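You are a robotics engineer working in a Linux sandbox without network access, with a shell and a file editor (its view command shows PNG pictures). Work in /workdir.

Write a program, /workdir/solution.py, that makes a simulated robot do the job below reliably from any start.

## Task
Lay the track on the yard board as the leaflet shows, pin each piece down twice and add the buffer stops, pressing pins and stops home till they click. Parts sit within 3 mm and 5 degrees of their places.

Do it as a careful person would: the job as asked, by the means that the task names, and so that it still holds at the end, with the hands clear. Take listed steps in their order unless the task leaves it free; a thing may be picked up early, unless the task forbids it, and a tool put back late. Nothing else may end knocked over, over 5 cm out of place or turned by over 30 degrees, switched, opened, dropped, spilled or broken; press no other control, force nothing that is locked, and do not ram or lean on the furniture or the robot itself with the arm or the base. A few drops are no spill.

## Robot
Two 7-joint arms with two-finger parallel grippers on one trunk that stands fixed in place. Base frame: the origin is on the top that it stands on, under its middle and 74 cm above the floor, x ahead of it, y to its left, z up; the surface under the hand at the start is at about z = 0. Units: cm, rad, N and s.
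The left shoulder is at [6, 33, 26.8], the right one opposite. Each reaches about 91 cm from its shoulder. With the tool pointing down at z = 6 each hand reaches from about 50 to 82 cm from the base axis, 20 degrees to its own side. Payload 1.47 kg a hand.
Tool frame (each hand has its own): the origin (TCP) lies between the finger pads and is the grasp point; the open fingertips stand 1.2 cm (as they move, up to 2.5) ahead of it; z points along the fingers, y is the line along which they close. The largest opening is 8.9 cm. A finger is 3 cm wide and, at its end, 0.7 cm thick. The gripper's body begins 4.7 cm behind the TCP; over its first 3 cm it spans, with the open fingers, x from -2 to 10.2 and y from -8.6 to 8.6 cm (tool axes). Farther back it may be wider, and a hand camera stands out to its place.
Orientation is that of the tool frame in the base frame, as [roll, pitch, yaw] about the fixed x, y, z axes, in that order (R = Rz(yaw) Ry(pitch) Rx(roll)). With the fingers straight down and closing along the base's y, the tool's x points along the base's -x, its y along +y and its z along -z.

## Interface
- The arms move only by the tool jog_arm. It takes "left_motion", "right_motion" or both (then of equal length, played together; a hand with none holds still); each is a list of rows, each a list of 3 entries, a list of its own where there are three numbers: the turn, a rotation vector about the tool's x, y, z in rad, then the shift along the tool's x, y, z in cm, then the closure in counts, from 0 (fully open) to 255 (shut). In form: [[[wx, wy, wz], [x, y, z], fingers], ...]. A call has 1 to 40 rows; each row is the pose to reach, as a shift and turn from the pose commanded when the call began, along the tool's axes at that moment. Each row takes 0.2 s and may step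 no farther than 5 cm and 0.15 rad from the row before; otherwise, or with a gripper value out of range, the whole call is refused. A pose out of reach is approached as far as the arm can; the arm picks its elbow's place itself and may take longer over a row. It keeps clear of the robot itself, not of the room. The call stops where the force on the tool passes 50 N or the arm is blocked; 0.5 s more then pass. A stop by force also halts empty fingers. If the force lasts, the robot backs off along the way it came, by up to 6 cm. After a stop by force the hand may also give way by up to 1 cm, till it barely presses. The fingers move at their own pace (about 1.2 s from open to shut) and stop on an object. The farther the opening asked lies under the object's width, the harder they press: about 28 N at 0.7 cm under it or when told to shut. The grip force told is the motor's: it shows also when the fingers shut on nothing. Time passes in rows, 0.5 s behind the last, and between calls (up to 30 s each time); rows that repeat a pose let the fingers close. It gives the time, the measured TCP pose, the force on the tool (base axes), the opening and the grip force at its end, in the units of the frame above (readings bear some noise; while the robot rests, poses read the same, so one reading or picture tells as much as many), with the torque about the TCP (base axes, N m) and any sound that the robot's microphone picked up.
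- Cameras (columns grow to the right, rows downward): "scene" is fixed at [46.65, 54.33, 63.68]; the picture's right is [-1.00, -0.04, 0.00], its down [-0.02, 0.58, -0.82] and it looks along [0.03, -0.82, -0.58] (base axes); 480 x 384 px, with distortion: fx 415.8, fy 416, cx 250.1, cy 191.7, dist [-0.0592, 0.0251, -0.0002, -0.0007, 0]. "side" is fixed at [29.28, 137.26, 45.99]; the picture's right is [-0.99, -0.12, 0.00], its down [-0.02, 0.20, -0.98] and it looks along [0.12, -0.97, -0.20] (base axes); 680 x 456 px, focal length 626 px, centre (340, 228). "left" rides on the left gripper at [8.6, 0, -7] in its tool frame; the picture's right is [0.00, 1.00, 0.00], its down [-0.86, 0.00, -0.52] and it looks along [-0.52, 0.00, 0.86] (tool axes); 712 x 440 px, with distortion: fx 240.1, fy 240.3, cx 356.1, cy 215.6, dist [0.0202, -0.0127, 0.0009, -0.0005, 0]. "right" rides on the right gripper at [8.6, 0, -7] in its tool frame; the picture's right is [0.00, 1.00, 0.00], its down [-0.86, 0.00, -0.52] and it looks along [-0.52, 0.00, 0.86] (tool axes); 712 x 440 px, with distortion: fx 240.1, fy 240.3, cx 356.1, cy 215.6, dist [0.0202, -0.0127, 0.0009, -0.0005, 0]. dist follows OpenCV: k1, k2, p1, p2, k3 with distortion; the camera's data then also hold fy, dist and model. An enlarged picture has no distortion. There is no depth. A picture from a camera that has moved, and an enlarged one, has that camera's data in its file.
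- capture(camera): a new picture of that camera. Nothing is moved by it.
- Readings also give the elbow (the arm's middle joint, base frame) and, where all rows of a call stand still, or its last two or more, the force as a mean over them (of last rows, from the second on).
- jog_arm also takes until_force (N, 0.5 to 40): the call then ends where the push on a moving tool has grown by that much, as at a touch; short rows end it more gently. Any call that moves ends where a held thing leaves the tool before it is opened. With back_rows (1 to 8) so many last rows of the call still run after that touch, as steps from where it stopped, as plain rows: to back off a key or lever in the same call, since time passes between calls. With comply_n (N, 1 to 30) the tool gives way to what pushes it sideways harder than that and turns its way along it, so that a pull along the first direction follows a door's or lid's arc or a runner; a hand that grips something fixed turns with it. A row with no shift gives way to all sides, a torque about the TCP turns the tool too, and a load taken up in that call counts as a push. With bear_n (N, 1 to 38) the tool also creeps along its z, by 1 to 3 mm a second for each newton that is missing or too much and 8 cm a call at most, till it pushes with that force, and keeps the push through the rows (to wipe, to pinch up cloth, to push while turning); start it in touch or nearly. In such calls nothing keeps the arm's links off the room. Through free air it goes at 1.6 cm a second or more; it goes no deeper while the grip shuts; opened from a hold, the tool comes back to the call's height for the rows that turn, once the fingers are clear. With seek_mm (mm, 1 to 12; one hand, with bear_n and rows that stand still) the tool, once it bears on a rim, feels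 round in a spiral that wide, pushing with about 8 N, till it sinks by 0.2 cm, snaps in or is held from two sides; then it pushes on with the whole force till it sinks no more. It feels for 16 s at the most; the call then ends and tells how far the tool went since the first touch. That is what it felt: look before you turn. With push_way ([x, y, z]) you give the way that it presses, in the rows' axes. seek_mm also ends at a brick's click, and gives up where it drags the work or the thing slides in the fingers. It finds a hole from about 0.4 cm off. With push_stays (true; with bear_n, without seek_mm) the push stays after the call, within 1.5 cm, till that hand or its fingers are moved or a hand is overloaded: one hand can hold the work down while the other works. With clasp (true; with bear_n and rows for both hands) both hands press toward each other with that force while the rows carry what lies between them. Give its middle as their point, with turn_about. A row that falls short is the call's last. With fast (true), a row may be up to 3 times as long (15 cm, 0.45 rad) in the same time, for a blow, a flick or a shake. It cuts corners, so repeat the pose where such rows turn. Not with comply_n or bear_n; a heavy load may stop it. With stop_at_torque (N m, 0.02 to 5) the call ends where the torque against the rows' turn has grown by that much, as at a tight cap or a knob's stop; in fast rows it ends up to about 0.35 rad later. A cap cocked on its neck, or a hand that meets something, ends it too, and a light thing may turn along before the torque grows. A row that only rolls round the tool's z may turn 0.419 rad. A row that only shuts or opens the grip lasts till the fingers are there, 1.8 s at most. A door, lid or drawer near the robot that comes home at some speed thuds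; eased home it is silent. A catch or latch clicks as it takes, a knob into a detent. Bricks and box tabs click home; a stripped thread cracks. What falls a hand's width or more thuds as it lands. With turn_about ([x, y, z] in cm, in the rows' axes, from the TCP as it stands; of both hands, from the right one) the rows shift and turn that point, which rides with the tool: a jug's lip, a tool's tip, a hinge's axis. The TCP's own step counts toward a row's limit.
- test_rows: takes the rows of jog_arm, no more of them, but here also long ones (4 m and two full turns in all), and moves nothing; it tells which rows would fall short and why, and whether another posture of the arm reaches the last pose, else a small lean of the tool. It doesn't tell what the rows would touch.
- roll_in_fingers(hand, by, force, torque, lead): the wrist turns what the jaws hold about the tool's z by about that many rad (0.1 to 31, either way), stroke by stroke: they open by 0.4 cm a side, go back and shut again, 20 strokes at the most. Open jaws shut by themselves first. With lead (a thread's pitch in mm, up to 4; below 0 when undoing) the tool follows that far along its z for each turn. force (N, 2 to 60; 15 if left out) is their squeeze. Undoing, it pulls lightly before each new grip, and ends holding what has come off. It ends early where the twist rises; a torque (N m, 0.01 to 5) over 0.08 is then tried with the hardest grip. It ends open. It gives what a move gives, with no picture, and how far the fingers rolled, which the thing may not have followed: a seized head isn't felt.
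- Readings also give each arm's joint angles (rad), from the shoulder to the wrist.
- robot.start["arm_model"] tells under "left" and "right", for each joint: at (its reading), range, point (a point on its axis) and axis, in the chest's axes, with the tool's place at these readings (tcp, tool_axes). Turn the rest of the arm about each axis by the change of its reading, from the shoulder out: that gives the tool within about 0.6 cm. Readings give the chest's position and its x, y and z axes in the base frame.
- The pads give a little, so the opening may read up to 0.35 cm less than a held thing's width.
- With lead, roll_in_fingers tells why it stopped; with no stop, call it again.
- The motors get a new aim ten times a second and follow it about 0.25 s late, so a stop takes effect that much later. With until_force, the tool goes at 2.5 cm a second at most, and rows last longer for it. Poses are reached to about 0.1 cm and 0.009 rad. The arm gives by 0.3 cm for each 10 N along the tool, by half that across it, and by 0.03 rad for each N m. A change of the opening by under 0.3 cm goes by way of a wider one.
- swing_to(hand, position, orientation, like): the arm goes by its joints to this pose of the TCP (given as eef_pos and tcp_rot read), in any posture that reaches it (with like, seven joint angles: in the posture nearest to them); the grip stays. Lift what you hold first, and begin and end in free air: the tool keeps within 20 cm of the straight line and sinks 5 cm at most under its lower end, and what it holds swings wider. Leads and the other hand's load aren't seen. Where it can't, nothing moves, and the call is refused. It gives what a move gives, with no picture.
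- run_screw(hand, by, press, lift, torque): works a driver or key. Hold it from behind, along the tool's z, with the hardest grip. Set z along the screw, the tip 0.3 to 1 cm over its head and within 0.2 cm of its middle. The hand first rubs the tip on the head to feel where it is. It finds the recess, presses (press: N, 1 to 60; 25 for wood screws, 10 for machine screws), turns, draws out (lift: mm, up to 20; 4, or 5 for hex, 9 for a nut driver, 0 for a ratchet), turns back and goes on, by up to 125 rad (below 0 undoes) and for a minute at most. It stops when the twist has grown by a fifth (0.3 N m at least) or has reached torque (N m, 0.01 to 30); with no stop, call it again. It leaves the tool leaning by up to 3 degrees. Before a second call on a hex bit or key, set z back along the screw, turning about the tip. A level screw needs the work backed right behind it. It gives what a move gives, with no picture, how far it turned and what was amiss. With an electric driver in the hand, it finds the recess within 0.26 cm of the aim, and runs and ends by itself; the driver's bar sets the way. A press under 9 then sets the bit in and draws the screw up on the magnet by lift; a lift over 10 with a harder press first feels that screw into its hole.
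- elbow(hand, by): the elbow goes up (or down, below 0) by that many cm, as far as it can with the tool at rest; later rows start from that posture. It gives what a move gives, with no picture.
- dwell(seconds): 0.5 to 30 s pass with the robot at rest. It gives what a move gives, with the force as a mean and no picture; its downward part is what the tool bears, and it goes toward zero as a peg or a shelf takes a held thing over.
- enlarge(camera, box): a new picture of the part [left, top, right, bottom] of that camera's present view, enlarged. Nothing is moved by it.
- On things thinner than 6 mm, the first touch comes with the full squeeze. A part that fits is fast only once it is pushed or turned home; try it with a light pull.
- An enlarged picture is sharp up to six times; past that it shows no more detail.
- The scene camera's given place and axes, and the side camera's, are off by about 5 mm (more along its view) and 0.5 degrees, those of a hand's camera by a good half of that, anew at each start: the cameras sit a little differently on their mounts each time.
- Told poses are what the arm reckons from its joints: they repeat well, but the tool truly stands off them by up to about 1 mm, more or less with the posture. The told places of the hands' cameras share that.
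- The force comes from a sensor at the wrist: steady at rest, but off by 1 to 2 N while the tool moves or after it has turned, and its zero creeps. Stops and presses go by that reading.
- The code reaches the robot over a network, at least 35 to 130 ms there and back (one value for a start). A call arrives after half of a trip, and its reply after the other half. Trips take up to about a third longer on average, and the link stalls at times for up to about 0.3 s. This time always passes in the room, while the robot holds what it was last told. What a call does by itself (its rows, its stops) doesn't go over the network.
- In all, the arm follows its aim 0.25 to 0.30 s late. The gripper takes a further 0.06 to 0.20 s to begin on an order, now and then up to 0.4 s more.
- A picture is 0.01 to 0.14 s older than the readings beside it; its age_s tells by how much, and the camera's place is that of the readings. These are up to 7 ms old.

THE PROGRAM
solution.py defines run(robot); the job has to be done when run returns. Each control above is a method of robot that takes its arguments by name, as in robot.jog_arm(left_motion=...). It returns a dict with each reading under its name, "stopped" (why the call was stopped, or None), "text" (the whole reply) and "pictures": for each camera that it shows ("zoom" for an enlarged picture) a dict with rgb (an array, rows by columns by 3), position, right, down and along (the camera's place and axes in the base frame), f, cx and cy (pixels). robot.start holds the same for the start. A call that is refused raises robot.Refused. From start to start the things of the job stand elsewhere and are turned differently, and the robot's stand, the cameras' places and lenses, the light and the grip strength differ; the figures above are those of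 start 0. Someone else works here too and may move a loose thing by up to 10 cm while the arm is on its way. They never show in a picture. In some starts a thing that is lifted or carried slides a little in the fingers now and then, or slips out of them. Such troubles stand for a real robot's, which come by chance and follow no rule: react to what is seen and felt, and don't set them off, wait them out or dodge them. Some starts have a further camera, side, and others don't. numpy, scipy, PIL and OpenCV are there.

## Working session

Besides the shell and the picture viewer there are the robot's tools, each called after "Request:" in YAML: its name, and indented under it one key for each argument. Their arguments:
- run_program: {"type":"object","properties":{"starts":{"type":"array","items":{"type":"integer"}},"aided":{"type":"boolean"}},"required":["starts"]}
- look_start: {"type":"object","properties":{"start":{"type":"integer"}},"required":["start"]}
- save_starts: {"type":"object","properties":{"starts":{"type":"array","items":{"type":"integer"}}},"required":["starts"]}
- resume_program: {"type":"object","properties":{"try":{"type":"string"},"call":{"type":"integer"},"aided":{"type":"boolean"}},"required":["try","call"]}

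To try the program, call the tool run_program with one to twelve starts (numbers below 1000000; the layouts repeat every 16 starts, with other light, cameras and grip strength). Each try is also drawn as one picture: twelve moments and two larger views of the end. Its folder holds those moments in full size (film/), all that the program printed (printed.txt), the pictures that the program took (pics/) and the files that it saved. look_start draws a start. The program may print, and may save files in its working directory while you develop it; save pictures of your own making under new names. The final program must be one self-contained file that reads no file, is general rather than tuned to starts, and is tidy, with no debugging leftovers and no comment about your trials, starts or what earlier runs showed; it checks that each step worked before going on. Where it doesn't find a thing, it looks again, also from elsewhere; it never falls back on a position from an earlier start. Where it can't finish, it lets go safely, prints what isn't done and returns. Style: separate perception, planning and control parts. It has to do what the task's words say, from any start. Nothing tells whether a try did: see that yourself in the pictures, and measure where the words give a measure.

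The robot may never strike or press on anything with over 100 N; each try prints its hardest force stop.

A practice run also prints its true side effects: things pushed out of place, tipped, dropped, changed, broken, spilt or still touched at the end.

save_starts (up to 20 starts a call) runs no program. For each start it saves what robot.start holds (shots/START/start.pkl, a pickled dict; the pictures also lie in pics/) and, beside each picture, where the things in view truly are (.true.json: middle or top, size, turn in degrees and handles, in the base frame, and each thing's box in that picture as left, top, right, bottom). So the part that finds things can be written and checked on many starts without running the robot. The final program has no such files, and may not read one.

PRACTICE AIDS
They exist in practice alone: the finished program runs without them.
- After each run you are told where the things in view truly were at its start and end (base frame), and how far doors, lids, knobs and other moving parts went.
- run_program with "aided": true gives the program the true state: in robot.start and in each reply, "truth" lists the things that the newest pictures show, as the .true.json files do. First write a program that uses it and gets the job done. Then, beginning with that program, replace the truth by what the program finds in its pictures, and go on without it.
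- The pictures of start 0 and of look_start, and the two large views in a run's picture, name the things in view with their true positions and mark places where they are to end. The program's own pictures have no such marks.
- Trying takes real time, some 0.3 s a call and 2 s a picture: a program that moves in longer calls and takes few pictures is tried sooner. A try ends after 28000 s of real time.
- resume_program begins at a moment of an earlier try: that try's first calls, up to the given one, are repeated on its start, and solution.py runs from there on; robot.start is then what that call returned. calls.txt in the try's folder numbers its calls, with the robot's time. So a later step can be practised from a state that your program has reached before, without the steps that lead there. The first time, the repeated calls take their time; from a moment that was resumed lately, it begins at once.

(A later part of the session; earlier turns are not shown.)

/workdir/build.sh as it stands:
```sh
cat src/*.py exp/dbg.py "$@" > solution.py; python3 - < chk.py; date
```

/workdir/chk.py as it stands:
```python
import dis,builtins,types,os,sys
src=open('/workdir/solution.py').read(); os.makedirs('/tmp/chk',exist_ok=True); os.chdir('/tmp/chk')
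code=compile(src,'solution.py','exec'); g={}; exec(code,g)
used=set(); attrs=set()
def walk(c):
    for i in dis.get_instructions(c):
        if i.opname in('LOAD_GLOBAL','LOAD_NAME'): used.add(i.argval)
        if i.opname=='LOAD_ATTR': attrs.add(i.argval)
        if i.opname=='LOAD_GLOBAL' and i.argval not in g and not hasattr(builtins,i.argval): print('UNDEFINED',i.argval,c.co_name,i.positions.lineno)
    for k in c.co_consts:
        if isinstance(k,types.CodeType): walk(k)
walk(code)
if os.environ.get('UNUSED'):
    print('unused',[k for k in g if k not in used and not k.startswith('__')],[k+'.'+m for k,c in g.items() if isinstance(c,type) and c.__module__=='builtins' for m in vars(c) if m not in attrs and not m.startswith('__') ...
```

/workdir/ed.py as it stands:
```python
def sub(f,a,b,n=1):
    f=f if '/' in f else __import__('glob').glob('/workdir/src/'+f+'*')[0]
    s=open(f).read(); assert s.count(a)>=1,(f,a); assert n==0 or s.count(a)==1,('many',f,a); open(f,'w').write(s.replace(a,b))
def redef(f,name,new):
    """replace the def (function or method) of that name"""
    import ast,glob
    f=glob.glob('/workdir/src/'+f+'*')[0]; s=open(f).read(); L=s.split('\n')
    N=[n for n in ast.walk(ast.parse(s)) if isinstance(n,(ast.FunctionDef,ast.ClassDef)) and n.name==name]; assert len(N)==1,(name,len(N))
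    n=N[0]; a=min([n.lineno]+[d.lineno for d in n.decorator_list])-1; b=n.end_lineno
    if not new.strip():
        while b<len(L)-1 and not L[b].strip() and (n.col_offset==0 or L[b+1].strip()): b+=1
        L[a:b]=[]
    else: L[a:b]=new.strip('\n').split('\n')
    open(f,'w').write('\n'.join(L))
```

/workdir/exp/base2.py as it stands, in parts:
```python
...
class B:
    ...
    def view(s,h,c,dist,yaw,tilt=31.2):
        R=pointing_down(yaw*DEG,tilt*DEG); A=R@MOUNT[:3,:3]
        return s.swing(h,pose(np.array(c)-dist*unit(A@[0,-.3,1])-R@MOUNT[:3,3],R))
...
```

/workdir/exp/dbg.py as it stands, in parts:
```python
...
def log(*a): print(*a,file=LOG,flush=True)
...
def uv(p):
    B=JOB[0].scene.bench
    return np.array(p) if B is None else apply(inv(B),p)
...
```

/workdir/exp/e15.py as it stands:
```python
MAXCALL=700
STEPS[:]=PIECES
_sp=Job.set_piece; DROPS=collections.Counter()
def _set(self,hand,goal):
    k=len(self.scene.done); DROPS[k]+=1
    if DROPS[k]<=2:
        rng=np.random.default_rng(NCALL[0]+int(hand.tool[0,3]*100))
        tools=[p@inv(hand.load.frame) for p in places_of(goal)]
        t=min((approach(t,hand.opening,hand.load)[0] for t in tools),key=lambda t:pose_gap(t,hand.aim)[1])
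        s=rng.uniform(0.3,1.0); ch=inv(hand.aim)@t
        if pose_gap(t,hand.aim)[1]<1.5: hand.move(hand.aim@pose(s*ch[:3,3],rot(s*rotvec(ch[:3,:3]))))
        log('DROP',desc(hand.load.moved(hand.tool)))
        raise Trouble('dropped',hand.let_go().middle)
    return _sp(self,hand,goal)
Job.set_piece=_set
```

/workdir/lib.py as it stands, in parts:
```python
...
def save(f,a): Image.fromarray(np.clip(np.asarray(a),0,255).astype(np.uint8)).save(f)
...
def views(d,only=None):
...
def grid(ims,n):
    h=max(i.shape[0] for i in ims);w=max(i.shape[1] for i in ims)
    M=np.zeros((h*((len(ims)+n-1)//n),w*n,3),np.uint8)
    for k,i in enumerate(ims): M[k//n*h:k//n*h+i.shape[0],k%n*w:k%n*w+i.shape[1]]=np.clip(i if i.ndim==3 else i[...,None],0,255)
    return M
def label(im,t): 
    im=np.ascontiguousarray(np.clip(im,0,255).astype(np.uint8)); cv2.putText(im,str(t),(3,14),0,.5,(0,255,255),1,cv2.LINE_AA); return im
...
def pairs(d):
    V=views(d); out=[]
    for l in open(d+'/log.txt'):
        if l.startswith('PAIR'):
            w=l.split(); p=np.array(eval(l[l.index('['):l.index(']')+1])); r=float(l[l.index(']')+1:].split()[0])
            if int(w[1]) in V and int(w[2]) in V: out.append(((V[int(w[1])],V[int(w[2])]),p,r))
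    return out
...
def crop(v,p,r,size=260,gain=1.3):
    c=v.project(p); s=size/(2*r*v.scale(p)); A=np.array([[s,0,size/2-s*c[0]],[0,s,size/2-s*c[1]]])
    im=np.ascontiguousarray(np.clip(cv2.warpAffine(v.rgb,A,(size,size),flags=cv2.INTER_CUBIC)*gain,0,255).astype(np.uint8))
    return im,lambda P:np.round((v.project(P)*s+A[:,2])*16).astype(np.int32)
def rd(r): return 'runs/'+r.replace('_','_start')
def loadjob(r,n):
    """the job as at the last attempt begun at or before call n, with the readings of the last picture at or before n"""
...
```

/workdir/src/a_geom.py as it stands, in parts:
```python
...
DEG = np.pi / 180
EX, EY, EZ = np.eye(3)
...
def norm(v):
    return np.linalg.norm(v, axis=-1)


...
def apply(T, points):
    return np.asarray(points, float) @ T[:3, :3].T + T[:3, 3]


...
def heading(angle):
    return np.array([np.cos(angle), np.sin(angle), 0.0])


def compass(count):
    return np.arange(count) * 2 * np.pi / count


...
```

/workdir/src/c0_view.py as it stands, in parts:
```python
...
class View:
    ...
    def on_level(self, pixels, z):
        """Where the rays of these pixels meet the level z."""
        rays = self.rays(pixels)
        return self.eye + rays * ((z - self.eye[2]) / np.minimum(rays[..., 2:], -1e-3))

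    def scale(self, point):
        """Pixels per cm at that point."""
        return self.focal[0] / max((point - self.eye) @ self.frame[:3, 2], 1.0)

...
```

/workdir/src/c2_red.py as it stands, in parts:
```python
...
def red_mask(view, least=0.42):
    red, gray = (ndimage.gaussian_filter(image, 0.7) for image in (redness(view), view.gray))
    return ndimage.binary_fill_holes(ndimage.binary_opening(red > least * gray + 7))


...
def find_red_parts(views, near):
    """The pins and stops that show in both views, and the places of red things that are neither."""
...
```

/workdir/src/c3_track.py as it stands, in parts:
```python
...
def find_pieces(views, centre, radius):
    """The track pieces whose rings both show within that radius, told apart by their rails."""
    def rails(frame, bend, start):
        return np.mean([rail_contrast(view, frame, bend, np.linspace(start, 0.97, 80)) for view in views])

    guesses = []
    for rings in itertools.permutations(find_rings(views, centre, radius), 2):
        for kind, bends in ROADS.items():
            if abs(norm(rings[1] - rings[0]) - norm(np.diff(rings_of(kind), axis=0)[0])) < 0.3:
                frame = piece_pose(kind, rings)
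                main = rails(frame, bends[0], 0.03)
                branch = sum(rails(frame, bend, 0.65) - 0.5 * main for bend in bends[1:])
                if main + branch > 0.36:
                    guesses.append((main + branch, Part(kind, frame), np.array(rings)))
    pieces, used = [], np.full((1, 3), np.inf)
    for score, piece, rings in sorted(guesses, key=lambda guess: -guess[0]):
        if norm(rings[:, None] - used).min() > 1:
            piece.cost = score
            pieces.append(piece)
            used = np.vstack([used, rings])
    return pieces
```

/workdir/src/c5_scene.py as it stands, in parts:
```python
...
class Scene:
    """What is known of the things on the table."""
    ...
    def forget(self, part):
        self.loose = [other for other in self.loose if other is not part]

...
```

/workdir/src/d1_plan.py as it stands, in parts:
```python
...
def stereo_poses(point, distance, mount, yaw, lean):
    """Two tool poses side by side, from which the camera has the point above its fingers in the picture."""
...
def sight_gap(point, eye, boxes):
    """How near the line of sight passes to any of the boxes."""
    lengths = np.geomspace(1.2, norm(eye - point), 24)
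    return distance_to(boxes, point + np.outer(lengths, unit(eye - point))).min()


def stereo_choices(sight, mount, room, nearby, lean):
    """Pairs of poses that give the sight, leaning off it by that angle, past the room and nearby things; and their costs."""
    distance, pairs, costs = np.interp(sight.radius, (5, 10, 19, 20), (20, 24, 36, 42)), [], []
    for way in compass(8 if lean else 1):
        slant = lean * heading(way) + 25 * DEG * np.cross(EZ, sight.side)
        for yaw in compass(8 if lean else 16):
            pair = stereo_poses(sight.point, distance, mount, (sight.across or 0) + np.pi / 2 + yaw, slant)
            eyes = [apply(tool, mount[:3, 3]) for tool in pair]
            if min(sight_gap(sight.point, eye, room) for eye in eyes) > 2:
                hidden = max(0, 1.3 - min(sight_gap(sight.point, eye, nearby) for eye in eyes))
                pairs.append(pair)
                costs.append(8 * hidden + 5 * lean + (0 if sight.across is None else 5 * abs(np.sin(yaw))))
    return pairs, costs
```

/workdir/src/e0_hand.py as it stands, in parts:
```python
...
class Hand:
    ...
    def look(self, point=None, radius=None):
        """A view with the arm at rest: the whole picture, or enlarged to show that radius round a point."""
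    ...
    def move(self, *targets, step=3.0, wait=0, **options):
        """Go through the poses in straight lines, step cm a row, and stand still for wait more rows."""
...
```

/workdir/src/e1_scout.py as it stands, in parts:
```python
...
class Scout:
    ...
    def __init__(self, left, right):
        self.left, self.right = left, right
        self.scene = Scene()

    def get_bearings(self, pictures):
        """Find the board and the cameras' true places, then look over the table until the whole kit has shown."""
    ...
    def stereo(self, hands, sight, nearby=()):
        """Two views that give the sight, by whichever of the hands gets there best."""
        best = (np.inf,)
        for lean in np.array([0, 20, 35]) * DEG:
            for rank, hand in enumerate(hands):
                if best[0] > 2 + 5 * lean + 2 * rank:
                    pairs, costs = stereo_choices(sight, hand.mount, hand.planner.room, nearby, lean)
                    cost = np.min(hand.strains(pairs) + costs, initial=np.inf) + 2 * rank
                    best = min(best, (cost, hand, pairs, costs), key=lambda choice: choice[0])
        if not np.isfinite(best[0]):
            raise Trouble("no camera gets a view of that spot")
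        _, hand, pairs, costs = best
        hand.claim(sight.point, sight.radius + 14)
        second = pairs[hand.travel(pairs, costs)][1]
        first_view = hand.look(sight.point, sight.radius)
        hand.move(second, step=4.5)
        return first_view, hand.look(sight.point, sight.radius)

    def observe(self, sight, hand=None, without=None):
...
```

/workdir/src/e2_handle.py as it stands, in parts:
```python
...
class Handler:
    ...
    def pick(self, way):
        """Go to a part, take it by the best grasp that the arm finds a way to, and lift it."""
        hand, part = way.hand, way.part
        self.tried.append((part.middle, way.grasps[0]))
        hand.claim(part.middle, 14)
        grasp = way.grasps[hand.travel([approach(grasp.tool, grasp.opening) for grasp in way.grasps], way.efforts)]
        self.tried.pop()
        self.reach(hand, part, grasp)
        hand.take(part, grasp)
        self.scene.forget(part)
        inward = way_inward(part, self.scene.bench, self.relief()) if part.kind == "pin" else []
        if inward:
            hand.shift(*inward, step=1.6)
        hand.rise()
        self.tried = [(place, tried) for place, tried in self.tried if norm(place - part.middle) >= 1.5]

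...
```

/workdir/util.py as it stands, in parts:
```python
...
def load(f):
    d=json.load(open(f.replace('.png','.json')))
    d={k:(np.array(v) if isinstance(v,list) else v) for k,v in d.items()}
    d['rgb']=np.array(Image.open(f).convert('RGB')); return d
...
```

```bash
cd /workdir && sed -i 's/^STEPS\[:\]=PIECES/Scene.open_steps=lambda s:[p for p in PIECES if p not in s.done]; TRIES_PER_STEP=9/' exp/e15.py && ./show 036_81 675 683 0.7; cat src/c2_red.py
```

```text
def redness(view):
    return view.rgb @ np.float32([1, -2, 1])


def red_mask(view, least=0.42):
    red, gray = (ndimage.gaussian_filter(image, 0.7) for image in (redness(view), view.gray))
    return ndimage.binary_fill_holes(ndimage.binary_opening(red > least * gray + 7))


def hull_of(view, solid, frame):
    """The corners of a convex solid's silhouette, and the outward normal of the side that follows each."""
    pixels = view.project(apply(frame, solid))
    hull = pixels[cv2.convexHull(pixels.astype(np.float32), returnPoints=False)[:, 0]]
    return hull, unit(np.roll(hull, -1, axis=0) - hull)[:, ::-1] * (1, -1)


def outside_by(view, pixels, solids, frame):
    """How far each pixel lies outside the silhouette of these convex solids, in cm."""
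    distance = np.full(len(pixels), 1e3)
    for solid in solids:
        hull, normals = hull_of(view, solid, frame)
        distance = np.minimum(distance, (pixels @ normals.T - np.sum(hull * normals, axis=1)).max(axis=1))
    return distance / view.scale(frame[:3, 3])


def silhouette(view, solids, frame):
    mask = np.zeros((view.height, view.width), np.uint8)
    for solid in solids:
        hull = hull_of(view, solid, frame)[0]
        hull -= 0.5 * unit(hull - hull.mean(axis=0))
        cv2.fillConvexPoly(mask, np.round(16 * np.clip(hull, -1e4, 1e4)).astype(np.int32), 1, shift=4)
    return mask.astype(bool)


class Outline:
    """The edge of a red patch in a view, less what borders on covered pixels or the picture's rim."""

    def __init__(self, view, mask, covered):
        self.view, self.mask, self.covered = view, mask, covered
        contours = cv2.findContours(mask.astype(np.uint8), cv2.RETR_EXTERNAL, cv2.CHAIN_APPROX_NONE)[0]
        pixels = np.vstack(contours)[:, 0].astype(float)
        pixels = pixels[::1 + len(pixels) // 200]
        smooth = cv2.GaussianBlur(mask.astype(np.float32), (0, 0), 2)
        inward = unit(np.stack([sample(slope, pixels) for slope in np.gradient(smooth)[::-1]], axis=-1))
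        pixels += inward * rising_edges(redness(view), pixels, inward, 2)[0][:, None]
        near_cover = cv2.dilate(covered.astype(np.float32), np.ones((5, 5)))
        clear = view.holds(pixels, 3) & (sample(near_cover, pixels) == 0)
        self.pixels, self.clear_share = pixels[clear], clear.mean()
        inside = np.argwhere(mask)[:, ::-1]
        self.area, self.middle = len(inside), inside.mean(axis=0)
        spreads, ways = np.linalg.eigh(np.cov(inside.T))
        self.long_way, self.slimness = ways[:, 1], np.sqrt(spreads[1] / max(spreads[0], 0.1))

    def misfit(self, solids, frame):
        return outside_by(self.view, self.pixels, solids, frame)

    def noise(self, frame):
        return 0.008 + 0.45 / self.view.scale(frame[:3, 3])

    def level_way(self, z):
        """The patch's long way, if it lay on that level."""
        first, second = self.view.on_level(np.array([self.middle, self.middle + 5 * self.long_way]), z)
        return unit(second - first)


def halves(mask):
    """A patch cut in two, across its length and along it."""
    inside = np.argwhere(mask)
    offsets = np.moveaxis(np.indices(mask.shape), 0, -1) - inside.mean(axis=0)
    return [mask & (side * offsets @ way > 0) for way in np.linalg.eigh(np.cov(inside.T))[1].T for side in (-1, 1)]


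def red_patches(view, near):
    """Outlines that may be a pin's head or a stop's beam as far off as that point; big patches also count halved."""
    count, labels, stats, _ = cv2.connectedComponentsWithStats(red_mask(view).astype(np.uint8))
    covered, outlines = hidden_by_fingers(view), []
    for k in range(1, count):
        area = stats[k, cv2.CC_STAT_AREA] / view.scale(near) ** 2
        if 0.35 < area < 9 and stats[k, cv2.CC_STAT_AREA] > 12:
            mask = labels == k
            outlines += [Outline(view, part, covered | (mask & ~part))
                         for part in [mask] + (halves(mask) if area > 2.7 else [])]
    return [outline for outline in outlines if outline.clear_share > 0.2]


def tempered(errors):
    """Errors scaled down so that the far-off ones count little in a sum of squares."""
    return np.sign(errors) * np.sqrt(2 * np.log1p(errors ** 2 / 2))


def head_misfit(outline, pin):
    """The end face that shows may mirror the room and lose its red, so its whole rim counts as an edge."""
    misfit = outline.misfit(HEAD_SOLIDS, pin)
    facing = apply(inv(pin), outline.view.eye)[2]
    if abs(facing) < HEAD_HALF + 0.3:
        return misfit
    off_rim = outline.misfit([HEAD_FACE * (1, 1, np.sign(facing))], pin)
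    return np.where((misfit < 0) & (np.abs(off_rim) < -0.5 * misfit), off_rim, misfit)


def fit_pin(outlines, guess, prior=lambda pin: []):
    """The pin's pose that explains the outlines best, and the cost per edge point."""
    def placed(x):
        return guess @ nudge(np.r_[x, 0])

    def misfit(x):
        pin = placed(x)
        edges = np.concatenate([head_misfit(outline, pin) / outline.noise(guess) for outline in outlines])
        return np.r_[tempered(edges), prior(pin)]

    fit = least_squares(misfit, np.zeros(5), max_nfev=25, ftol=1e-3, x_scale=0.3)
    return placed(fit.x), fit.cost / len(fit.fun)


def needle_contrast(view, pin):
    """How strongly a thin line shows where this pin's needle would be."""
    centre, axis = pin[:3, 3], pin[:3, 2]
    across = unit(np.cross(axis, centre - view.eye))
    lengths, offsets = np.linspace(HEAD_HALF + 0.1, NEEDLE_END - 0.25, 30), np.arange(-10, 11) * 0.02
    pixels = view.project(centre + lengths[:, None, None] * axis + offsets[:, None] * across)
    strip = np.log(sample(view.gray, pixels) + 15).reshape(5, 6, -1).mean(axis=1)
    left, right = strip[:, 5:-5] - strip[:, :-10], strip[:, 5:-5] - strip[:, 10:]
    ridge = np.where(left * right > 0, np.minimum(np.abs(left), np.abs(right)), 0)
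    return float(np.median(ridge, axis=0).max())


def flipped(pin):
    return pin @ turn(np.pi * EX)


def explain_as_pin(outlines, point):
    way = outlines[0].level_way(point[2])
    pin, cost = None, np.inf
    for axis in (way, EZ, way + EZ, way - EZ):
        if cost > 0.35:
            pin, cost = min((pin, cost), fit_pin(outlines, pin_pose(point, axis)), key=lambda fit: fit[1])
    pin = max(pin, flipped(pin), key=lambda one: sum(needle_contrast(outline.view, one) for outline in outlines))
    return Part("pin", pin_pose(pin[:3, 3], pin[:3, 2])), cost


def stop_edges(view, stop):
    """Points on a stop's edges from dark to light, round its body and its ballast; their pixels and normals."""
    body = apply(stop, STOP_BODY)
    ring = body[cv2.convexHull(view.project(body).astype(np.float32), returnPoints=False)[:, 0]]
    sides = [(a, b, 1) for a, b in zip(ring, np.roll(ring, -1, axis=0))]
    if unit(view.eye - apply(stop, 2 * EZ)) @ stop[:3, 2] > 0.3:
        ballast = apply(stop, STOP_BALLAST)
        sides += [(a, b, 3) for a, b in zip(ballast, ballast[1:])]
    points, normals = [], []
    for a, b, density in sides:
        along = view.project(b) - view.project(a)
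        count = int(2.5 * density * norm(along) / view.scale(a))
        points += list(np.linspace(a, b, count + 2)[1:-1])
        normals += [unit(along)[::-1] * (1, -1)] * count
    points, normals = np.array(points), np.array(normals)
    pixels = view.project(points)
    clear = (outside_by(view, pixels, [BEAM], stop) > 0.15) & view.holds(pixels, 4)
    return points[clear], pixels[clear], normals[clear]


def stop_contrast(view, stop):
    _, pixels, normals = stop_edges(view, stop)
    step = normals * max(0.09 * view.scale(stop[:3, 3]), 1.2)
    dark, light = (np.log(sample(view.gray, pixels + side * step) + 10) for side in (-1, 2))
    return np.sum(np.minimum(light - dark, 0.6) - 0.15) / 25


def beam_misfit(outline, stop):
    """The beam's sides may not show red, and the body may hide a part of it."""
    misfits = [outline.misfit([BEAM], stop), outline.misfit([BEAM[1::2]], stop)]
    if apply(inv(stop), outline.view.eye)[2] < 6:
        misfits.append(np.maximum(np.abs(outline.misfit([STOP_BODY], stop)), misfits[0]))
    return np.choose(np.argmin(np.abs(misfits), axis=0), misfits)


def fit_stop(outlines, guess, reach=0.0, prior=lambda stop: []):
    """The stop's pose by its beam's outlines and its other edges within reach, and the cost per edge point."""
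    edges = []
    for outline in outlines if reach else []:
        view = outline.view
        points, pixels, normals = stop_edges(view, guess)
        offsets, rises = rising_edges(np.log(view.gray + 10), pixels, normals, int(reach * view.scale(guess[:3, 3])) + 1)
        good = (rises > 0.12) & (sample(np.float32(outline.covered), pixels) == 0)
        edges.append((outline, apply(inv(guess), points[good]), (pixels + offsets[:, None] * normals)[good], normals[good]))

    def placed(x):
        return guess @ pose(BEAM_MIDDLE) @ nudge(x) @ pose(-BEAM_MIDDLE)

    def misfit(x):
        stop = placed(x)
        errors = [0.5 * beam_misfit(outline, stop) / outline.noise(guess) for outline in outlines]
        for outline, points, pixels, normals in edges:
            off = np.sum((outline.view.project(apply(stop, points)) - pixels) * normals, axis=1)
            errors.append(off / outline.view.scale(guess[:3, 3]) / outline.noise(guess))
        return np.r_[tempered(np.concatenate(errors)), x[4] / 0.1, prior(stop)]

    fit = least_squares(misfit, np.zeros(6), max_nfev=25, ftol=1e-3, x_scale=0.3)
    return placed(fit.x), fit.cost / len(fit.fun)


def explain_as_stop(outlines, point):
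    guess = flat_pose(*point, bearing(outlines[0].level_way(point[2])) + np.pi / 2) @ pose(-BEAM_MIDDLE)
    beam = fit_stop(outlines, guess)[0] @ pose(BEAM_MIDDLE)
    beam[:3, :3] = axes_from(EZ - beam[2, 1] * beam[:3, 1], np.cross(beam[:3, 1], EZ))
    guesses = [raised(beam @ turn(yaw * EZ) @ turn(roll * EY) @ pose(-BEAM_MIDDLE), lift)
               for yaw in (0, np.pi) for roll in compass(60) for lift in (-0.2, 0)]
    stop = max((one for one in guesses if apply(one, STOP_BODY)[:, 2].min() > -0.9), default=guess,
               key=lambda one: sum(stop_contrast(outline.view, one) for outline in outlines) + 0.15 * one[2, 2])
    stop, cost = fit_stop(outlines, fit_stop(outlines, stop, 0.2)[0], 0.08)
    if stop[2, 2] > np.cos(9 * DEG):
        stop, cost = fit_stop(outlines, stop, 0.08, lambda one: one[:2, 2] / 0.001)
    return Part("stop", stop), cost


def red_match(outline, part):
    """How well a part's red and a patch cover each other, from 0 to 1."""
    view = outline.view
    shape = silhouette(view, HEAD_SOLIDS if part.kind == "pin" else [BEAM], part.frame)
    both = np.sum(shape & outline.mask)
    if part.kind == "stop":
        seen_from_above = apply(inv(part.frame), view.eye)[2] > 6
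        shape &= silhouette(view, [BEAM[1::2]], part.frame) if seen_from_above else ~silhouette(view, [STOP_BODY], part.frame)
    return min(np.sum(shape & outline.mask) / max(np.sum(shape & (outline.mask | ~outline.covered)), 1), both / outline.area)


def find_red_parts(views, near):
    """The pins and stops that show in both views, and the places of red things that are neither."""
    guesses = []
    for outlines in itertools.product(*(red_patches(view, near) for view in views)):
        point, miss = triangulate(views, [outline.middle for outline in outlines])
        if miss < 0.25 and -0.3 < point[2] < 6.5 and min(outline.clear_share for outline in outlines) > 0.55:
            slim = np.mean([outline.slimness for outline in outlines]) > 3
            part, cost = (explain_as_stop if slim else explain_as_pin)(outlines, point)
            match = np.mean([red_match(outline, part) for outline in outlines])
            guesses.append((cost + 4 * (1 - match), part, outlines, point))
    parts, doubts, used = [], [], [np.zeros_like(view.gray, bool) for view in views]
    for cost, part, outlines, point in sorted(guesses, key=lambda guess: guess[0]):
        if all(taken[outline.mask].mean() < 0.3 for taken, outline in zip(used, outlines)):
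            used = [taken | outline.mask for taken, outline in zip(used, outlines)]
            part.cost = cost
            if cost < 2.6:
                parts.append(part)
            else:
                doubts.append(point)
    return parts, doubts
```

View /workdir/v/a.png

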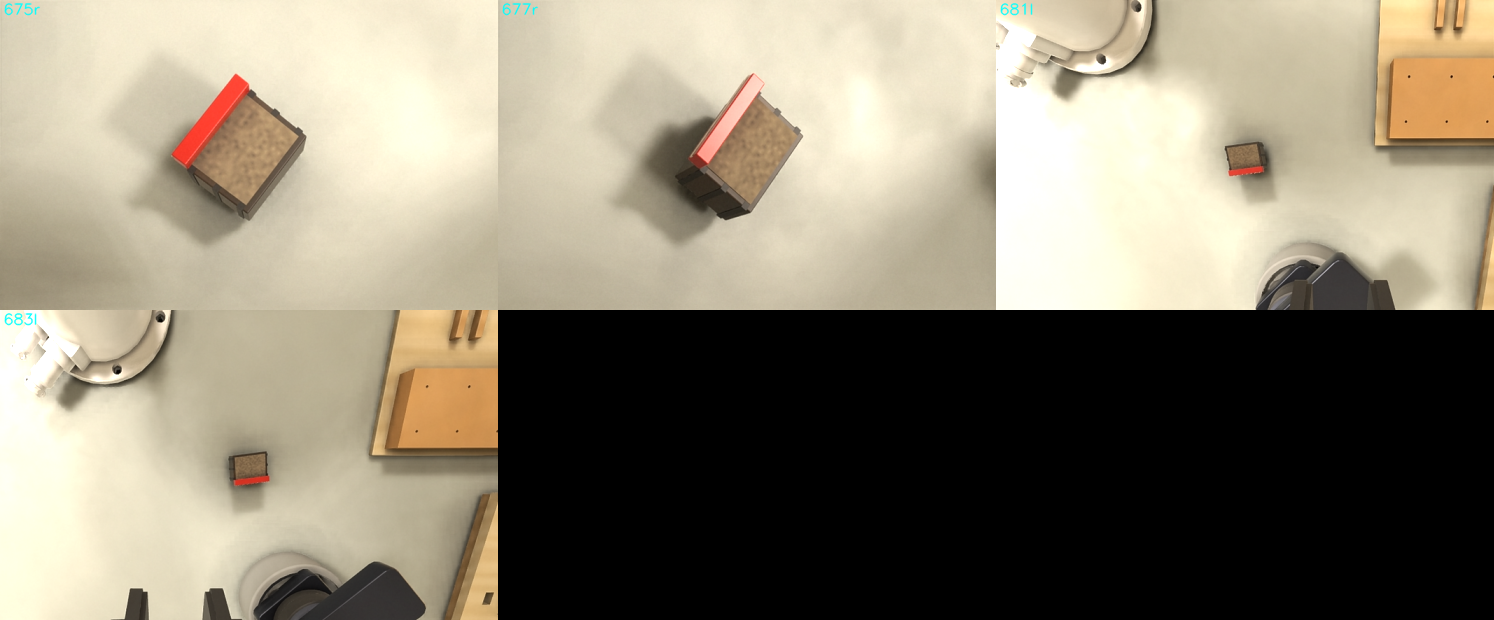

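```bash
cd /workdir && cat > /tmp/r.py <<'E'
import sys
sys.path.insert(0,'/workdir')
import lib
from lib import *
def pale(view):
    strong=red_mask(view); labels,count=ndimage.label(red_mask(view,0.2))
    share=ndimage.mean(strong,labels,np.arange(count+1)); area=np.bincount(labels.ravel())
    return labels,share,area
out=[]
for r in sys.argv[2:]:
    for (a,b),p,rad in pairs(rd(r)):
        for v in (a,b):
            labels,share,area=pale(v); s=v.scale(p)**2
            for k in range(1,len(share)):
                if share[k]<0.6 and 0.35<area[k]/s<9 and area[k]>12:
                    c=np.argwhere(labels==k).mean(0)[::-1]
                    out.append((r,v.n,share[k],area[k]/s,crop(v,v.on_level(c[None],p[2])[0],2.2,110,1.0)[0]))
pickle.dump(out,open('/tmp/pale%s.pkl'%sys.argv[1],'wb')); print(len(out))
E
python3 /tmp/r.py 0 036_81 036_82 036_83 036_84 & python3 /tmp/r.py 1 036_85 036_86 036_91 036_90; wait; python3 - <<'E'
from lib import *
o=pickle.load(open('/tmp/pale0.pkl','rb'))+pickle.load(open('/tmp/pale1.pkl','rb'))
o=sorted(o,key=lambda x:x[2]); o=o[::max(1,len(o)//48)][:60]
save('v/a.png',grid([label(x[4],'%s %.2f'%(x[0][4:],x[2])) for x in o],12))
E
```

```text
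9
12
```

View /workdir/v/a.png

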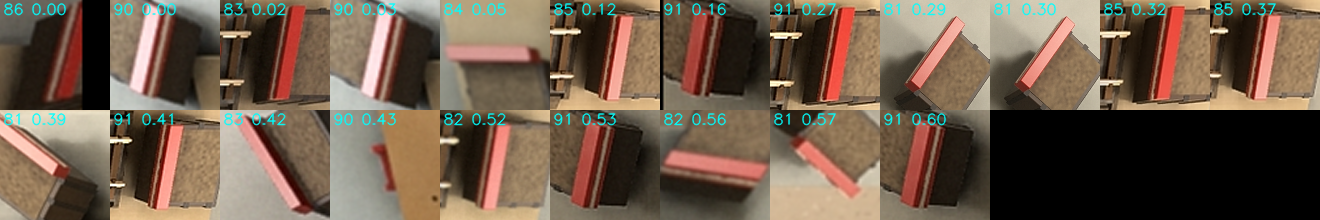

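```bash
cd /workdir && python3 - <<'E'
from ed import *
sub('c2','''def hull_of(view, solid, frame):''','''def red_or_pink_mask(view):
    """The red pixels, and the whole of any patch that glare has largely washed out."""
    red, pink = red_mask(view), red_mask(view, 0.2)
    labels, count = ndimage.label(pink)
    return red | (pink & (ndimage.mean(red, labels, np.arange(count + 1)) < 0.6)[labels])


def hull_of(view, solid, frame):''')
sub('c2','connectedComponentsWithStats(red_mask(view)','connectedComponentsWithStats(red_or_pink_mask(view)')
sub('c2','''        if all(taken[outline.mask].mean() < 0.3 for taken, outline in zip(used, outlines)):
''','''        is_new = all(norm(part.middle - other.middle) > 0.9 for other in parts)
        if is_new and all(taken[outline.mask].mean() < 0.3 for taken, outline in zip(used, outlines)):
''')
sub('c2','''            part.cost = cost
''','')
sub('c3','''            piece.cost = score
''','')
sub('c3','for score, piece, rings in sorted','for _, piece, rings in sorted')
redef('d1','stereo_choices','''
def stereo_choices(sight, mount, room, nearby, lean, poor_eyes):
    """Pairs of poses that give the sight, leaning off it by that angle, and their costs.

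    They look past the room and the nearby things, and rather not from where the camera has looked in vain.
    """
    distance, pairs, costs = np.interp(sight.radius, (5, 10, 19, 20), (20, 24, 36, 42)), [], []
    for way in compass(8 if lean else 1):
        slant = lean * heading(way) + 25 * DEG * np.cross(EZ, sight.side)
        for yaw in compass(8 if lean else 16):
            pair = stereo_poses(sight.point, distance, mount, (sight.across or 0) + np.pi / 2 + yaw, slant)
            eyes = [apply(tool, mount[:3, 3]) for tool in pair]
            if min(sight_gap(sight.point, eye, room) for eye in eyes) > 2:
                hidden = max(0, 1.3 - min(sight_gap(sight.point, eye, nearby) for eye in eyes))
                tried = sum(norm(eye - poor) < 5 for eye in eyes for poor in poor_eyes)
                askew = 0 if sight.across is None else abs(np.sin(yaw))
                pairs.append(pair)
                costs.append(8 * hidden + 5 * lean + 2 * tried + 5 * askew)
    return pairs, costs
''')
sub('e1','''        self.scene = Scene()
''','''        self.scene = Scene()
        self.last_eyes, self.poor_eyes = [], collections.deque(maxlen=8)
''')
sub('e1','hand.planner.room, nearby, lean)','hand.planner.room, nearby, lean, self.poor_eyes)')
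sub('e1','''        first_view = hand.look(sight.point, sight.radius)
        hand.move(second, step=4.5)
        return first_view, hand.look(sight.point, sight.radius)
''','''        views = [hand.look(sight.point, sight.radius)]
        hand.move(second, step=4.5)
        views.append(hand.look(sight.point, sight.radius))
        self.last_eyes = [view.eye for view in views]
        return views
''')
sub('e1','''        self.scene.forget(part)
        raise Trouble''','''        self.scene.forget(part)
        self.poor_eyes += self.last_eyes
        raise Trouble''')
E
python3 - <<'E'
from lib import *
o=pickle.load(open('/tmp/pale0.pkl','rb'))+pickle.load(open('/tmp/pale1.pkl','rb'))
for r in sorted({x[0] for x in o}):
    ns={x[1] for x in o if x[0]==r}; j=loadjob(r,2000)
    for (a,b),p,rad in pairs(rd(r)):
        if a.n in ns or b.n in ns:
            P,D=find_red_parts((a,b),p)
            old=[l for l in open(rd(r)+'/log.txt') if l.startswith('PAIR %d '%a.n)][0]
            print(r,a.n,[(j.uv(q.middle).round(1),round(q.frame[2,2],2)) for q in P if q.kind=='stop'],len(D),'| old',[w for w in old.split() if w.startswith('stop')])
E
sh build.sh exp/e15.py
```

```text
036_81 27 [(array([ 33.8, -27.1,   2.1]), np.float64(1.0))] 0 | old ['stop(34.24,-26.54,2.00|51,0)']
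036_81 606 [(array([ 33.8, -27.2,   2.1]), np.float64(1.0))] 0 | old []
036_81 675 [(array([ 53.2, -10.7,   1.9]), np.float64(1.0))] 0 | old []
036_81 692 [(array([ 53.2, -10.7,   2. ]), np.float64(1.0))] 0 | old []
036_82 32 [(array([ 38.9, -22.6,   2.6]), np.float64(1.0)), (array([ 24.7, -28.2,   1.9]), np.float64(0.88))] 0 | old ['stop(39.03,-22.47,2.60|-49,0)', 'stop(26.20,-26.36,2.17|26,-88)']
036_82 741 [(array([26.3,  3.3,  3.6]), np.float64(1.0)), (array([26.3, -3.4,  3.6]), np.float64(1.0))] 0 | old []
036_83 27 [(array([  1. , -11.2,   1.8]), np.float64(1.0)), (array([ 42.3, -26.7,   1.9]), np.float64(1.0))] 0 | old ['stop(0.96,-11.03,2.00|-171,0)']
036_83 661 [(array([26.4, -3.1,  3.6]), np.float64(1.0)), (array([26.4,  3.6,  3.5]), np.float64(1.0))] 0 | old []
036_84 27 [(array([38.5, -5.6,  2. ]), np.float64(1.0)), (array([ 37. , -20.9,   2.5]), np.float64(1.0))] 0 | old ['stop(38.51,-4.78,2.00|59,0)']
036_85 760 [(array([26.5,  3.2,  3.4]), np.float64(1.0)), (array([26.4, -3.5,  3.3]), np.float64(1.0))] 0 | old []
036_86 34 [(array([ 44.1, -16.8,   2.1]), np.float64(1.0)), (array([ 18. , -24.6,   2.6]), np.float64(1.0))] 0 | old ['stop(44.32,-15.79,2.00|-66,0)']
036_90 27 [(array([ 30.2, -20.8,   2.4]), np.float64(1.0)), (array([ 41.6, -25.4,   2.1]), np.float64(1.0))] 1 | old ['stop(30.61,-20.46,2.60|-143,0)']
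036_91 27 [(array([ 49.2, -18.6,   1.8]), np.float64(1.0)), (array([ 45.6, -12.8,   1.8]), np.float64(1.0))] 0 | old []
036_91 723 [(array([ 45.6, -12.8,   2. ]), np.float64(1.0)), (array([ 49.1, -18.6,   2. ]), np.float64(1.0))] 0 | old ['stop(45.66,-12.57,2.00|68,0)', 'stop(49.20,-18.37,2.00|-27,0)']
036_91 761 [(array([ 45.7, -12.8,   2. ]), np.float64(1.0)), (array([ 49.2, -18.6,   2. ]), np.float64(1.0))] 0 | old ['stop(45.71,-12.57,2.00|68,0)', 'stop(49.24,-18.38,2.00|-27,0)']
036_91 891 [(array([26.5,  3.3,  3.4]), np.float64(1.0)), (array([26.5, -3.4,  3.3]), np.float64(1.0))] 0 | old []
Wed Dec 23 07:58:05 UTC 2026
```

Request:
run_program:
  starts: [80,81,83,85,91]
  aided: true

```text
start 80: the program ran to its end; ended at 274 s after 170 calls; force stops 0; side effects: none; picture: runs/039_start80/film.png
truly, at the start (base frame, cm): yard board middle [47.4, -41.7, 1.6], turned 135.0 degrees; ballasted track point middle [51.8, -20.9, 1.8], turned 135.0 degrees; ballasted straight track middle [83.7, -49.1, 1.8], turned 134.0 degrees; ballasted straight track middle [70.1, -35.2, 1.8], turned 134.0 degrees; ballasted curved track middle [65.1, -40.1, 1.8], turned 134.0 degrees; ballasted straight track middle [78.7, -54.0, 1.8], turned 134.0 degrees; push pin middle [17.7, -7.6, 0.6], turned -118.0 degrees; push pin middle [27.0, -3.3, 0.6], turned -128.0 degrees; push pin middle [41.4, -3.1, 1.2], turned 147.0 degrees; push pin middle [28.8, 7.6, 0.6], turned 78.0 degrees; push pin middle [42.8, 1.2, 0.6], turned -20.0 degrees; push pin middle [60.0, -15.0, 0.6], turned -55.0 degrees; push pin middle [30.7, -13.1, 0.6], turned 147.0 degrees; push pin middle [45.7, -26.2, 1.6], turned 5.0 degrees; push pin middle [54.6, -31.5, 1.2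], turned -177.0 degrees; push pin middle [45.8, -9.1, 1.2], turned 0.0 degrees
truly, at the end (base frame, cm): yard board middle [47.4, -41.7, 1.6], turned 135.0 degrees; ballasted track point middle [53.2, -33.9, 1.3], turned 125.0 degrees; ballasted straight track middle [83.7, -49.1, 1.8], turned 134.0 degrees; ballasted straight track middle [70.1, -35.2, 1.8], turned 134.0 degrees; ballasted curved track middle [65.0, -40.2, 1.8], turned 134.0 degrees; ballasted straight track middle [78.7, -54.0, 1.8], turned 134.0 degrees; push pin middle [17.7, -7.6, 0.6], turned -118.0 degrees; push pin middle [27.0, -3.3, 0.6], turned -128.0 degrees; push pin middle [41.4, -3.1, 1.2], turned 147.0 degrees; push pin middle [28.8, 7.6, 0.6], turned 78.0 degrees; push pin middle [42.8, 1.2, 0.6], turned -20.0 degrees; push pin middle [60.0, -15.0, 0.6], turned -55.0 degrees; push pin middle [30.7, -13.1, 0.6], turned 147.0 degrees; push pin middle [20.4, -1.8, 0.6], turned -31.0 degrees; push pin middle [56.9, -32.0, 0.6], turned -21.0 degrees; push pin middle [45.8, -9.1, 1.2], turned -1.0 degrees
Giving up: the point does not go into its place
Not done: 1 x point, 3 x straight, 1 x curve
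170 calls 8 troubles

start 81: the program ran to its end; ended at 899 s after 418 calls; force stops 0; side effects: none; picture: runs/039_start81/film.png
truly, at the start (base frame, cm): yard board middle [36.8, -31.1, 1.6], turned 135.0 degrees; ballasted track point middle [41.2, -10.3, 1.8], turned 135.0 degrees; ballasted straight track middle [74.7, -36.7, 1.8], turned 132.0 degrees; ballasted straight track middle [61.6, -22.4, 1.8], turned 132.0 degrees; ballasted curved track middle [56.4, -27.1, 1.8], turned 132.0 degrees; ballasted straight track middle [69.5, -41.4, 1.8], turned 132.0 degrees; push pin middle [37.8, -14.7, 1.2], turned 155.0 degrees; push pin middle [19.9, 14.6, 0.6], turned 79.0 degrees; push pin middle [49.1, -6.3, 0.6], turned -122.0 degrees; push pin middle [16.0, 11.5, 0.6], turned 109.0 degrees; push pin middle [44.8, -2.2, 0.6], turned -121.0 degrees; push pin middle [24.5, 14.4, 1.2], turned -38.0 degrees; push pin middle [19.4, 18.9, 0.6], turned 164.0 degrees; push pin middle [42.0, 1.7, 1.6], turned 152.0 degrees; push pin middle [10.1, 0.7, 0.6], turned -156.0 degrees; push pin middle [44.1, 0.9, 0.6], turned 167.0 degrees
truly, at the end (base frame, cm): yard board middle [36.8, -31.1, 1.6], turned 135.0 degrees; ballasted track point middle [43.4, -23.0, 1.0], turned 131.0 degrees; ballasted straight track middle [74.7, -36.7, 1.8], turned 132.0 degrees; ballasted straight track middle [61.6, -22.4, 1.8], turned 132.0 degrees; ballasted curved track middle [56.4, -27.1, 1.8], turned 132.0 degrees; ballasted straight track middle [69.5, -41.4, 1.8], turned 132.0 degrees; push pin middle [37.9, -14.8, 1.2], turned 155.0 degrees; push pin middle [19.9, 14.6, 0.6], turned 79.0 degrees; push pin middle [49.1, -6.3, 0.6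], turned -122.0 degrees; push pin middle [16.0, 11.5, 0.6], turned 109.0 degrees; push pin middle [44.8, -2.2, 0.6], turned -121.0 degrees; push pin middle [24.7, 14.3, 1.2], turned -38.0 degrees; push pin middle [19.4, 18.9, 0.6], turned 164.0 degrees; push pin middle [42.0, 1.7, 1.6], turned 152.0 degrees; push pin middle [10.1, 0.7, 0.6], turned -156.0 degrees; push pin middle [44.1, 0.9, 0.6], turned 167.0 degrees
Giving up: the point does not go into its place
Not done: 1 x point, 3 x straight, 1 x curve
417 calls 22 troubles

start 83: the program ran to its end; ended at 473 s after 299 calls; force stops 0; side effects: none; picture: runs/039_start83/film.png
truly, at the start (base frame, cm): yard board middle [43.9, -31.1, 1.6], turned 135.0 degrees; ballasted track point middle [48.2, -10.3, 1.8], turned 135.0 degrees; ballasted straight track middle [82.6, -37.2, 1.8], turned 139.0 degrees; ballasted straight track middle [67.9, -24.6, 1.8], turned 139.0 degrees; ballasted curved track middle [63.3, -29.9, 1.8], turned 139.0 degrees; ballasted straight track middle [78.0, -42.5, 1.8], turned 139.0 degrees; push pin middle [19.6, 1.0, 0.6], turned -175.0 degrees; push pin middle [31.6, 7.5, 1.2], turned 44.0 degrees; push pin middle [25.5, 0.2, 0.6], turned 91.0 degrees; push pin middle [42.0, 10.2, 0.6], turned 150.0 degrees; push pin middle [16.8, 9.7, 0.6], turned 156.0 degrees; push pin middle [60.0, -6.6, 0.6], turned 113.0 degrees; push pin middle [30.8, 12.0, 1.2], turned 118.0 degrees; push pin middle [16.2, -8.5, 0.6], turned -136.0 degrees; push pin middle [19.6, 12.2, 0.6], turned 3.0 degrees; push pin middle [37.7, 2.8, 1.2], turned -172.0 degrees
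truly, at the end (base frame, cm): yard board middle [43.9, -31.1, 1.6], turned 135.0 degrees; ballasted track point middle [57.6, -42.2, 2.6], turned 135.0 degrees; ballasted straight track middle [82.6, -37.2, 1.8], turned 139.0 degrees; ballasted straight track middle [47.1, -29.5, 2.6], turned 135.0 degrees; ballasted curved track middle [63.4, -29.8, 1.8], turned 139.0 degrees; ballasted straight track middle [56.7, -30.5, 1.2], turned 134.0 degrees; push pin middle [19.6, 1.0, 0.6], turned -175.0 degrees; push pin middle [31.6, 7.5, 1.2], turned 44.0 degrees; push pin middle [25.5, 0.2, 0.6], turned 91.0 degrees; push pin middle [42.0, 10.2, 0.6], turned 150.0 degrees; push pin middle [16.8, 9.7, 0.6], turned 156.0 degrees; push pin middle [60.0, -6.6, 0.6], turned 113.0 degrees; push pin middle [30.8, 12.0, 1.2], turned 118.0 degrees; push pin middle [16.2, -8.5, 0.6], turned -136.0 degrees; push pin middle [19.6, 12.2, 0.6], turned 3.0 degrees; push pin middle [37.7, 2.8, 1.2], turned -172.0 degrees
Giving up: the straight does not go into its place
Not done: 2 x straight, 1 x curve
299 calls 12 troubles

start 85: the program ran to its end; ended at 453 s after 301 calls; force stops 0; side effects: none; picture: runs/039_start85/film.png
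truly, at the start (base frame, cm): yard board middle [47.4, -41.7, 1.6], turned 135.0 degrees; ballasted track point middle [51.8, -20.9, 1.8], turned 135.0 degrees; ballasted straight track middle [85.3, -47.9, 1.8], turned 132.0 degrees; ballasted straight track middle [72.3, -33.5, 1.8], turned 132.0 degrees; ballasted curved track middle [67.1, -38.2, 1.8], turned 132.0 degrees; ballasted straight track middle [80.1, -52.6, 1.8], turned 132.0 degrees; push pin middle [44.5, -25.5, 0.6], turned 59.0 degrees; push pin middle [32.7, 3.7, 0.6], turned -16.0 degrees; push pin middle [42.8, 1.7, 0.6], turned 16.0 degrees; push pin middle [50.8, -27.8, 1.2], turned -161.0 degrees; push pin middle [27.5, -13.6, 0.6], turned 144.0 degrees; push pin middle [52.9, -7.2, 0.6], turned -120.0 degrees; push pin middle [36.9, -3.3, 1.2], turned 45.0 degrees; push pin middle [41.1, -20.0, 0.7], turned -46.0 degrees; push pin middle [37.1, -13.4, 2.5], turned 153.0 degrees; push pin middle [20.3, -9.5, 0.6], turned 104.0 degrees
truly, at the end (base frame, cm): yard board middle [47.4, -41.7, 1.6], turned 135.0 degrees; ballasted track point middle [61.1, -52.9, 2.6], turned 135.0 degrees; ballasted straight track middle [85.3, -47.9, 1.8], turned 132.0 degrees; ballasted straight track middle [49.0, -39.5, 2.8], turned 136.0 degrees; ballasted curved track middle [67.1, -38.2, 1.8], turned 132.0 degrees; ballasted straight track middle [80.1, -52.6, 1.8], turned 132.0 degrees; push pin middle [44.5, -25.5, 0.6], turned 59.0 degrees; push pin middle [32.7, 3.7, 0.6], turned -16.0 degrees; push pin middle [42.8, 1.7, 0.6], turned 16.0 degrees; push pin middle [50.8, -27.8, 1.2], turned -161.0 degrees; push pin middle [27.5, -13.6, 0.6], turned 144.0 degrees; push pin middle [52.9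, -7.2, 0.6], turned -120.0 degrees; push pin middle [36.9, -3.3, 1.2], turned 45.0 degrees; push pin middle [41.1, -20.0, 0.7], turned -46.0 degrees; push pin middle [37.1, -13.4, 2.5], turned 154.0 degrees; push pin middle [20.3, -9.5, 0.6], turned 104.0 degrees
Giving up: the straight does not go into its place
Not done: 3 x straight, 1 x curve
301 calls 9 troubles

start 91: the program ran to its end; ended at 499 s after 301 calls; force stops 0; side effects: none; picture: runs/039_start91/film.png
truly, at the start (base frame, cm): yard board middle [47.4, -41.7, 1.6], turned 135.0 degrees; ballasted track point middle [51.8, -20.9, 1.8], turned 135.0 degrees; ballasted straight track middle [85.3, -48.8, 1.8], turned 132.0 degrees; ballasted straight track middle [72.4, -34.3, 1.8], turned 132.0 degrees; ballasted curved track middle [67.2, -38.9, 1.8], turned 132.0 degrees; ballasted straight track middle [80.1, -53.4, 1.8], turned 132.0 degrees; push pin middle [54.4, -15.6, 1.2], turned 147.0 degrees; push pin middle [52.3, -7.8, 0.6], turned -52.0 degrees; push pin middle [53.2, -29.8, 1.2], turned 45.0 degrees; push pin middle [42.1, -3.2, 1.2], turned -155.0 degrees; push pin middle [27.8, -11.0, 0.6], turned -32.0 degrees; push pin middle [45.7, -0.5, 0.6], turned 158.0 degrees; push pin middle [35.6, -4.4, 2.4], turned -159.0 degrees; push pin middle [18.5, -14.4, 0.6], turned -22.0 degrees; push pin middle [54.5, -10.3, 0.6], turned 132.0 degrees; push pin middle [43.1, 4.2, 0.6], turned -92.0 degrees
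truly, at the end (base frame, cm): yard board middle [47.4, -41.7, 1.6], turned 135.0 degrees; ballasted track point middle [61.2, -52.8, 2.6], turned 135.0 degrees; ballasted straight track middle [55.2, -36.0, 1.5], turned 134.0 degrees; ballasted straight track middle [50.6, -40.1, 2.6], turned 135.0 degrees; ballasted curved track middle [67.2, -38.9, 1.8], turned 132.0 degrees; ballasted straight track middle [59.0, -37.3, 0.9], turned 139.0 degrees; push pin middle [54.2, -15.6, 1.2], turned 147.0 degrees; push pin middle [52.3, -7.8, 0.6], turned -52.0 degrees; push pin middle [20.1, -3.8, 0.6], turned -30.0 degrees; push pin middle [42.0, -3.3, 1.2], turned -155.0 degrees; push pin middle [27.8, -11.0, 0.6], turned -32.0 degrees; push pin middle [45.7, -0.5, 0.6], turned 158.0 degrees; push pin middle [35.6, -4.4, 2.4], turned -159.0 degrees; push pin middle [18.5, -14.4, 0.6], turned -22.0 degrees; push pin middle [54.5, -10.3, 0.6], turned 132.0 degrees; push pin middle [43.1, 4.2, 0.6], turned -92.0 degrees
Giving up: the straight does not go into its place
Not done: 2 x straight, 1 x curve
301 calls 12 troubles
```

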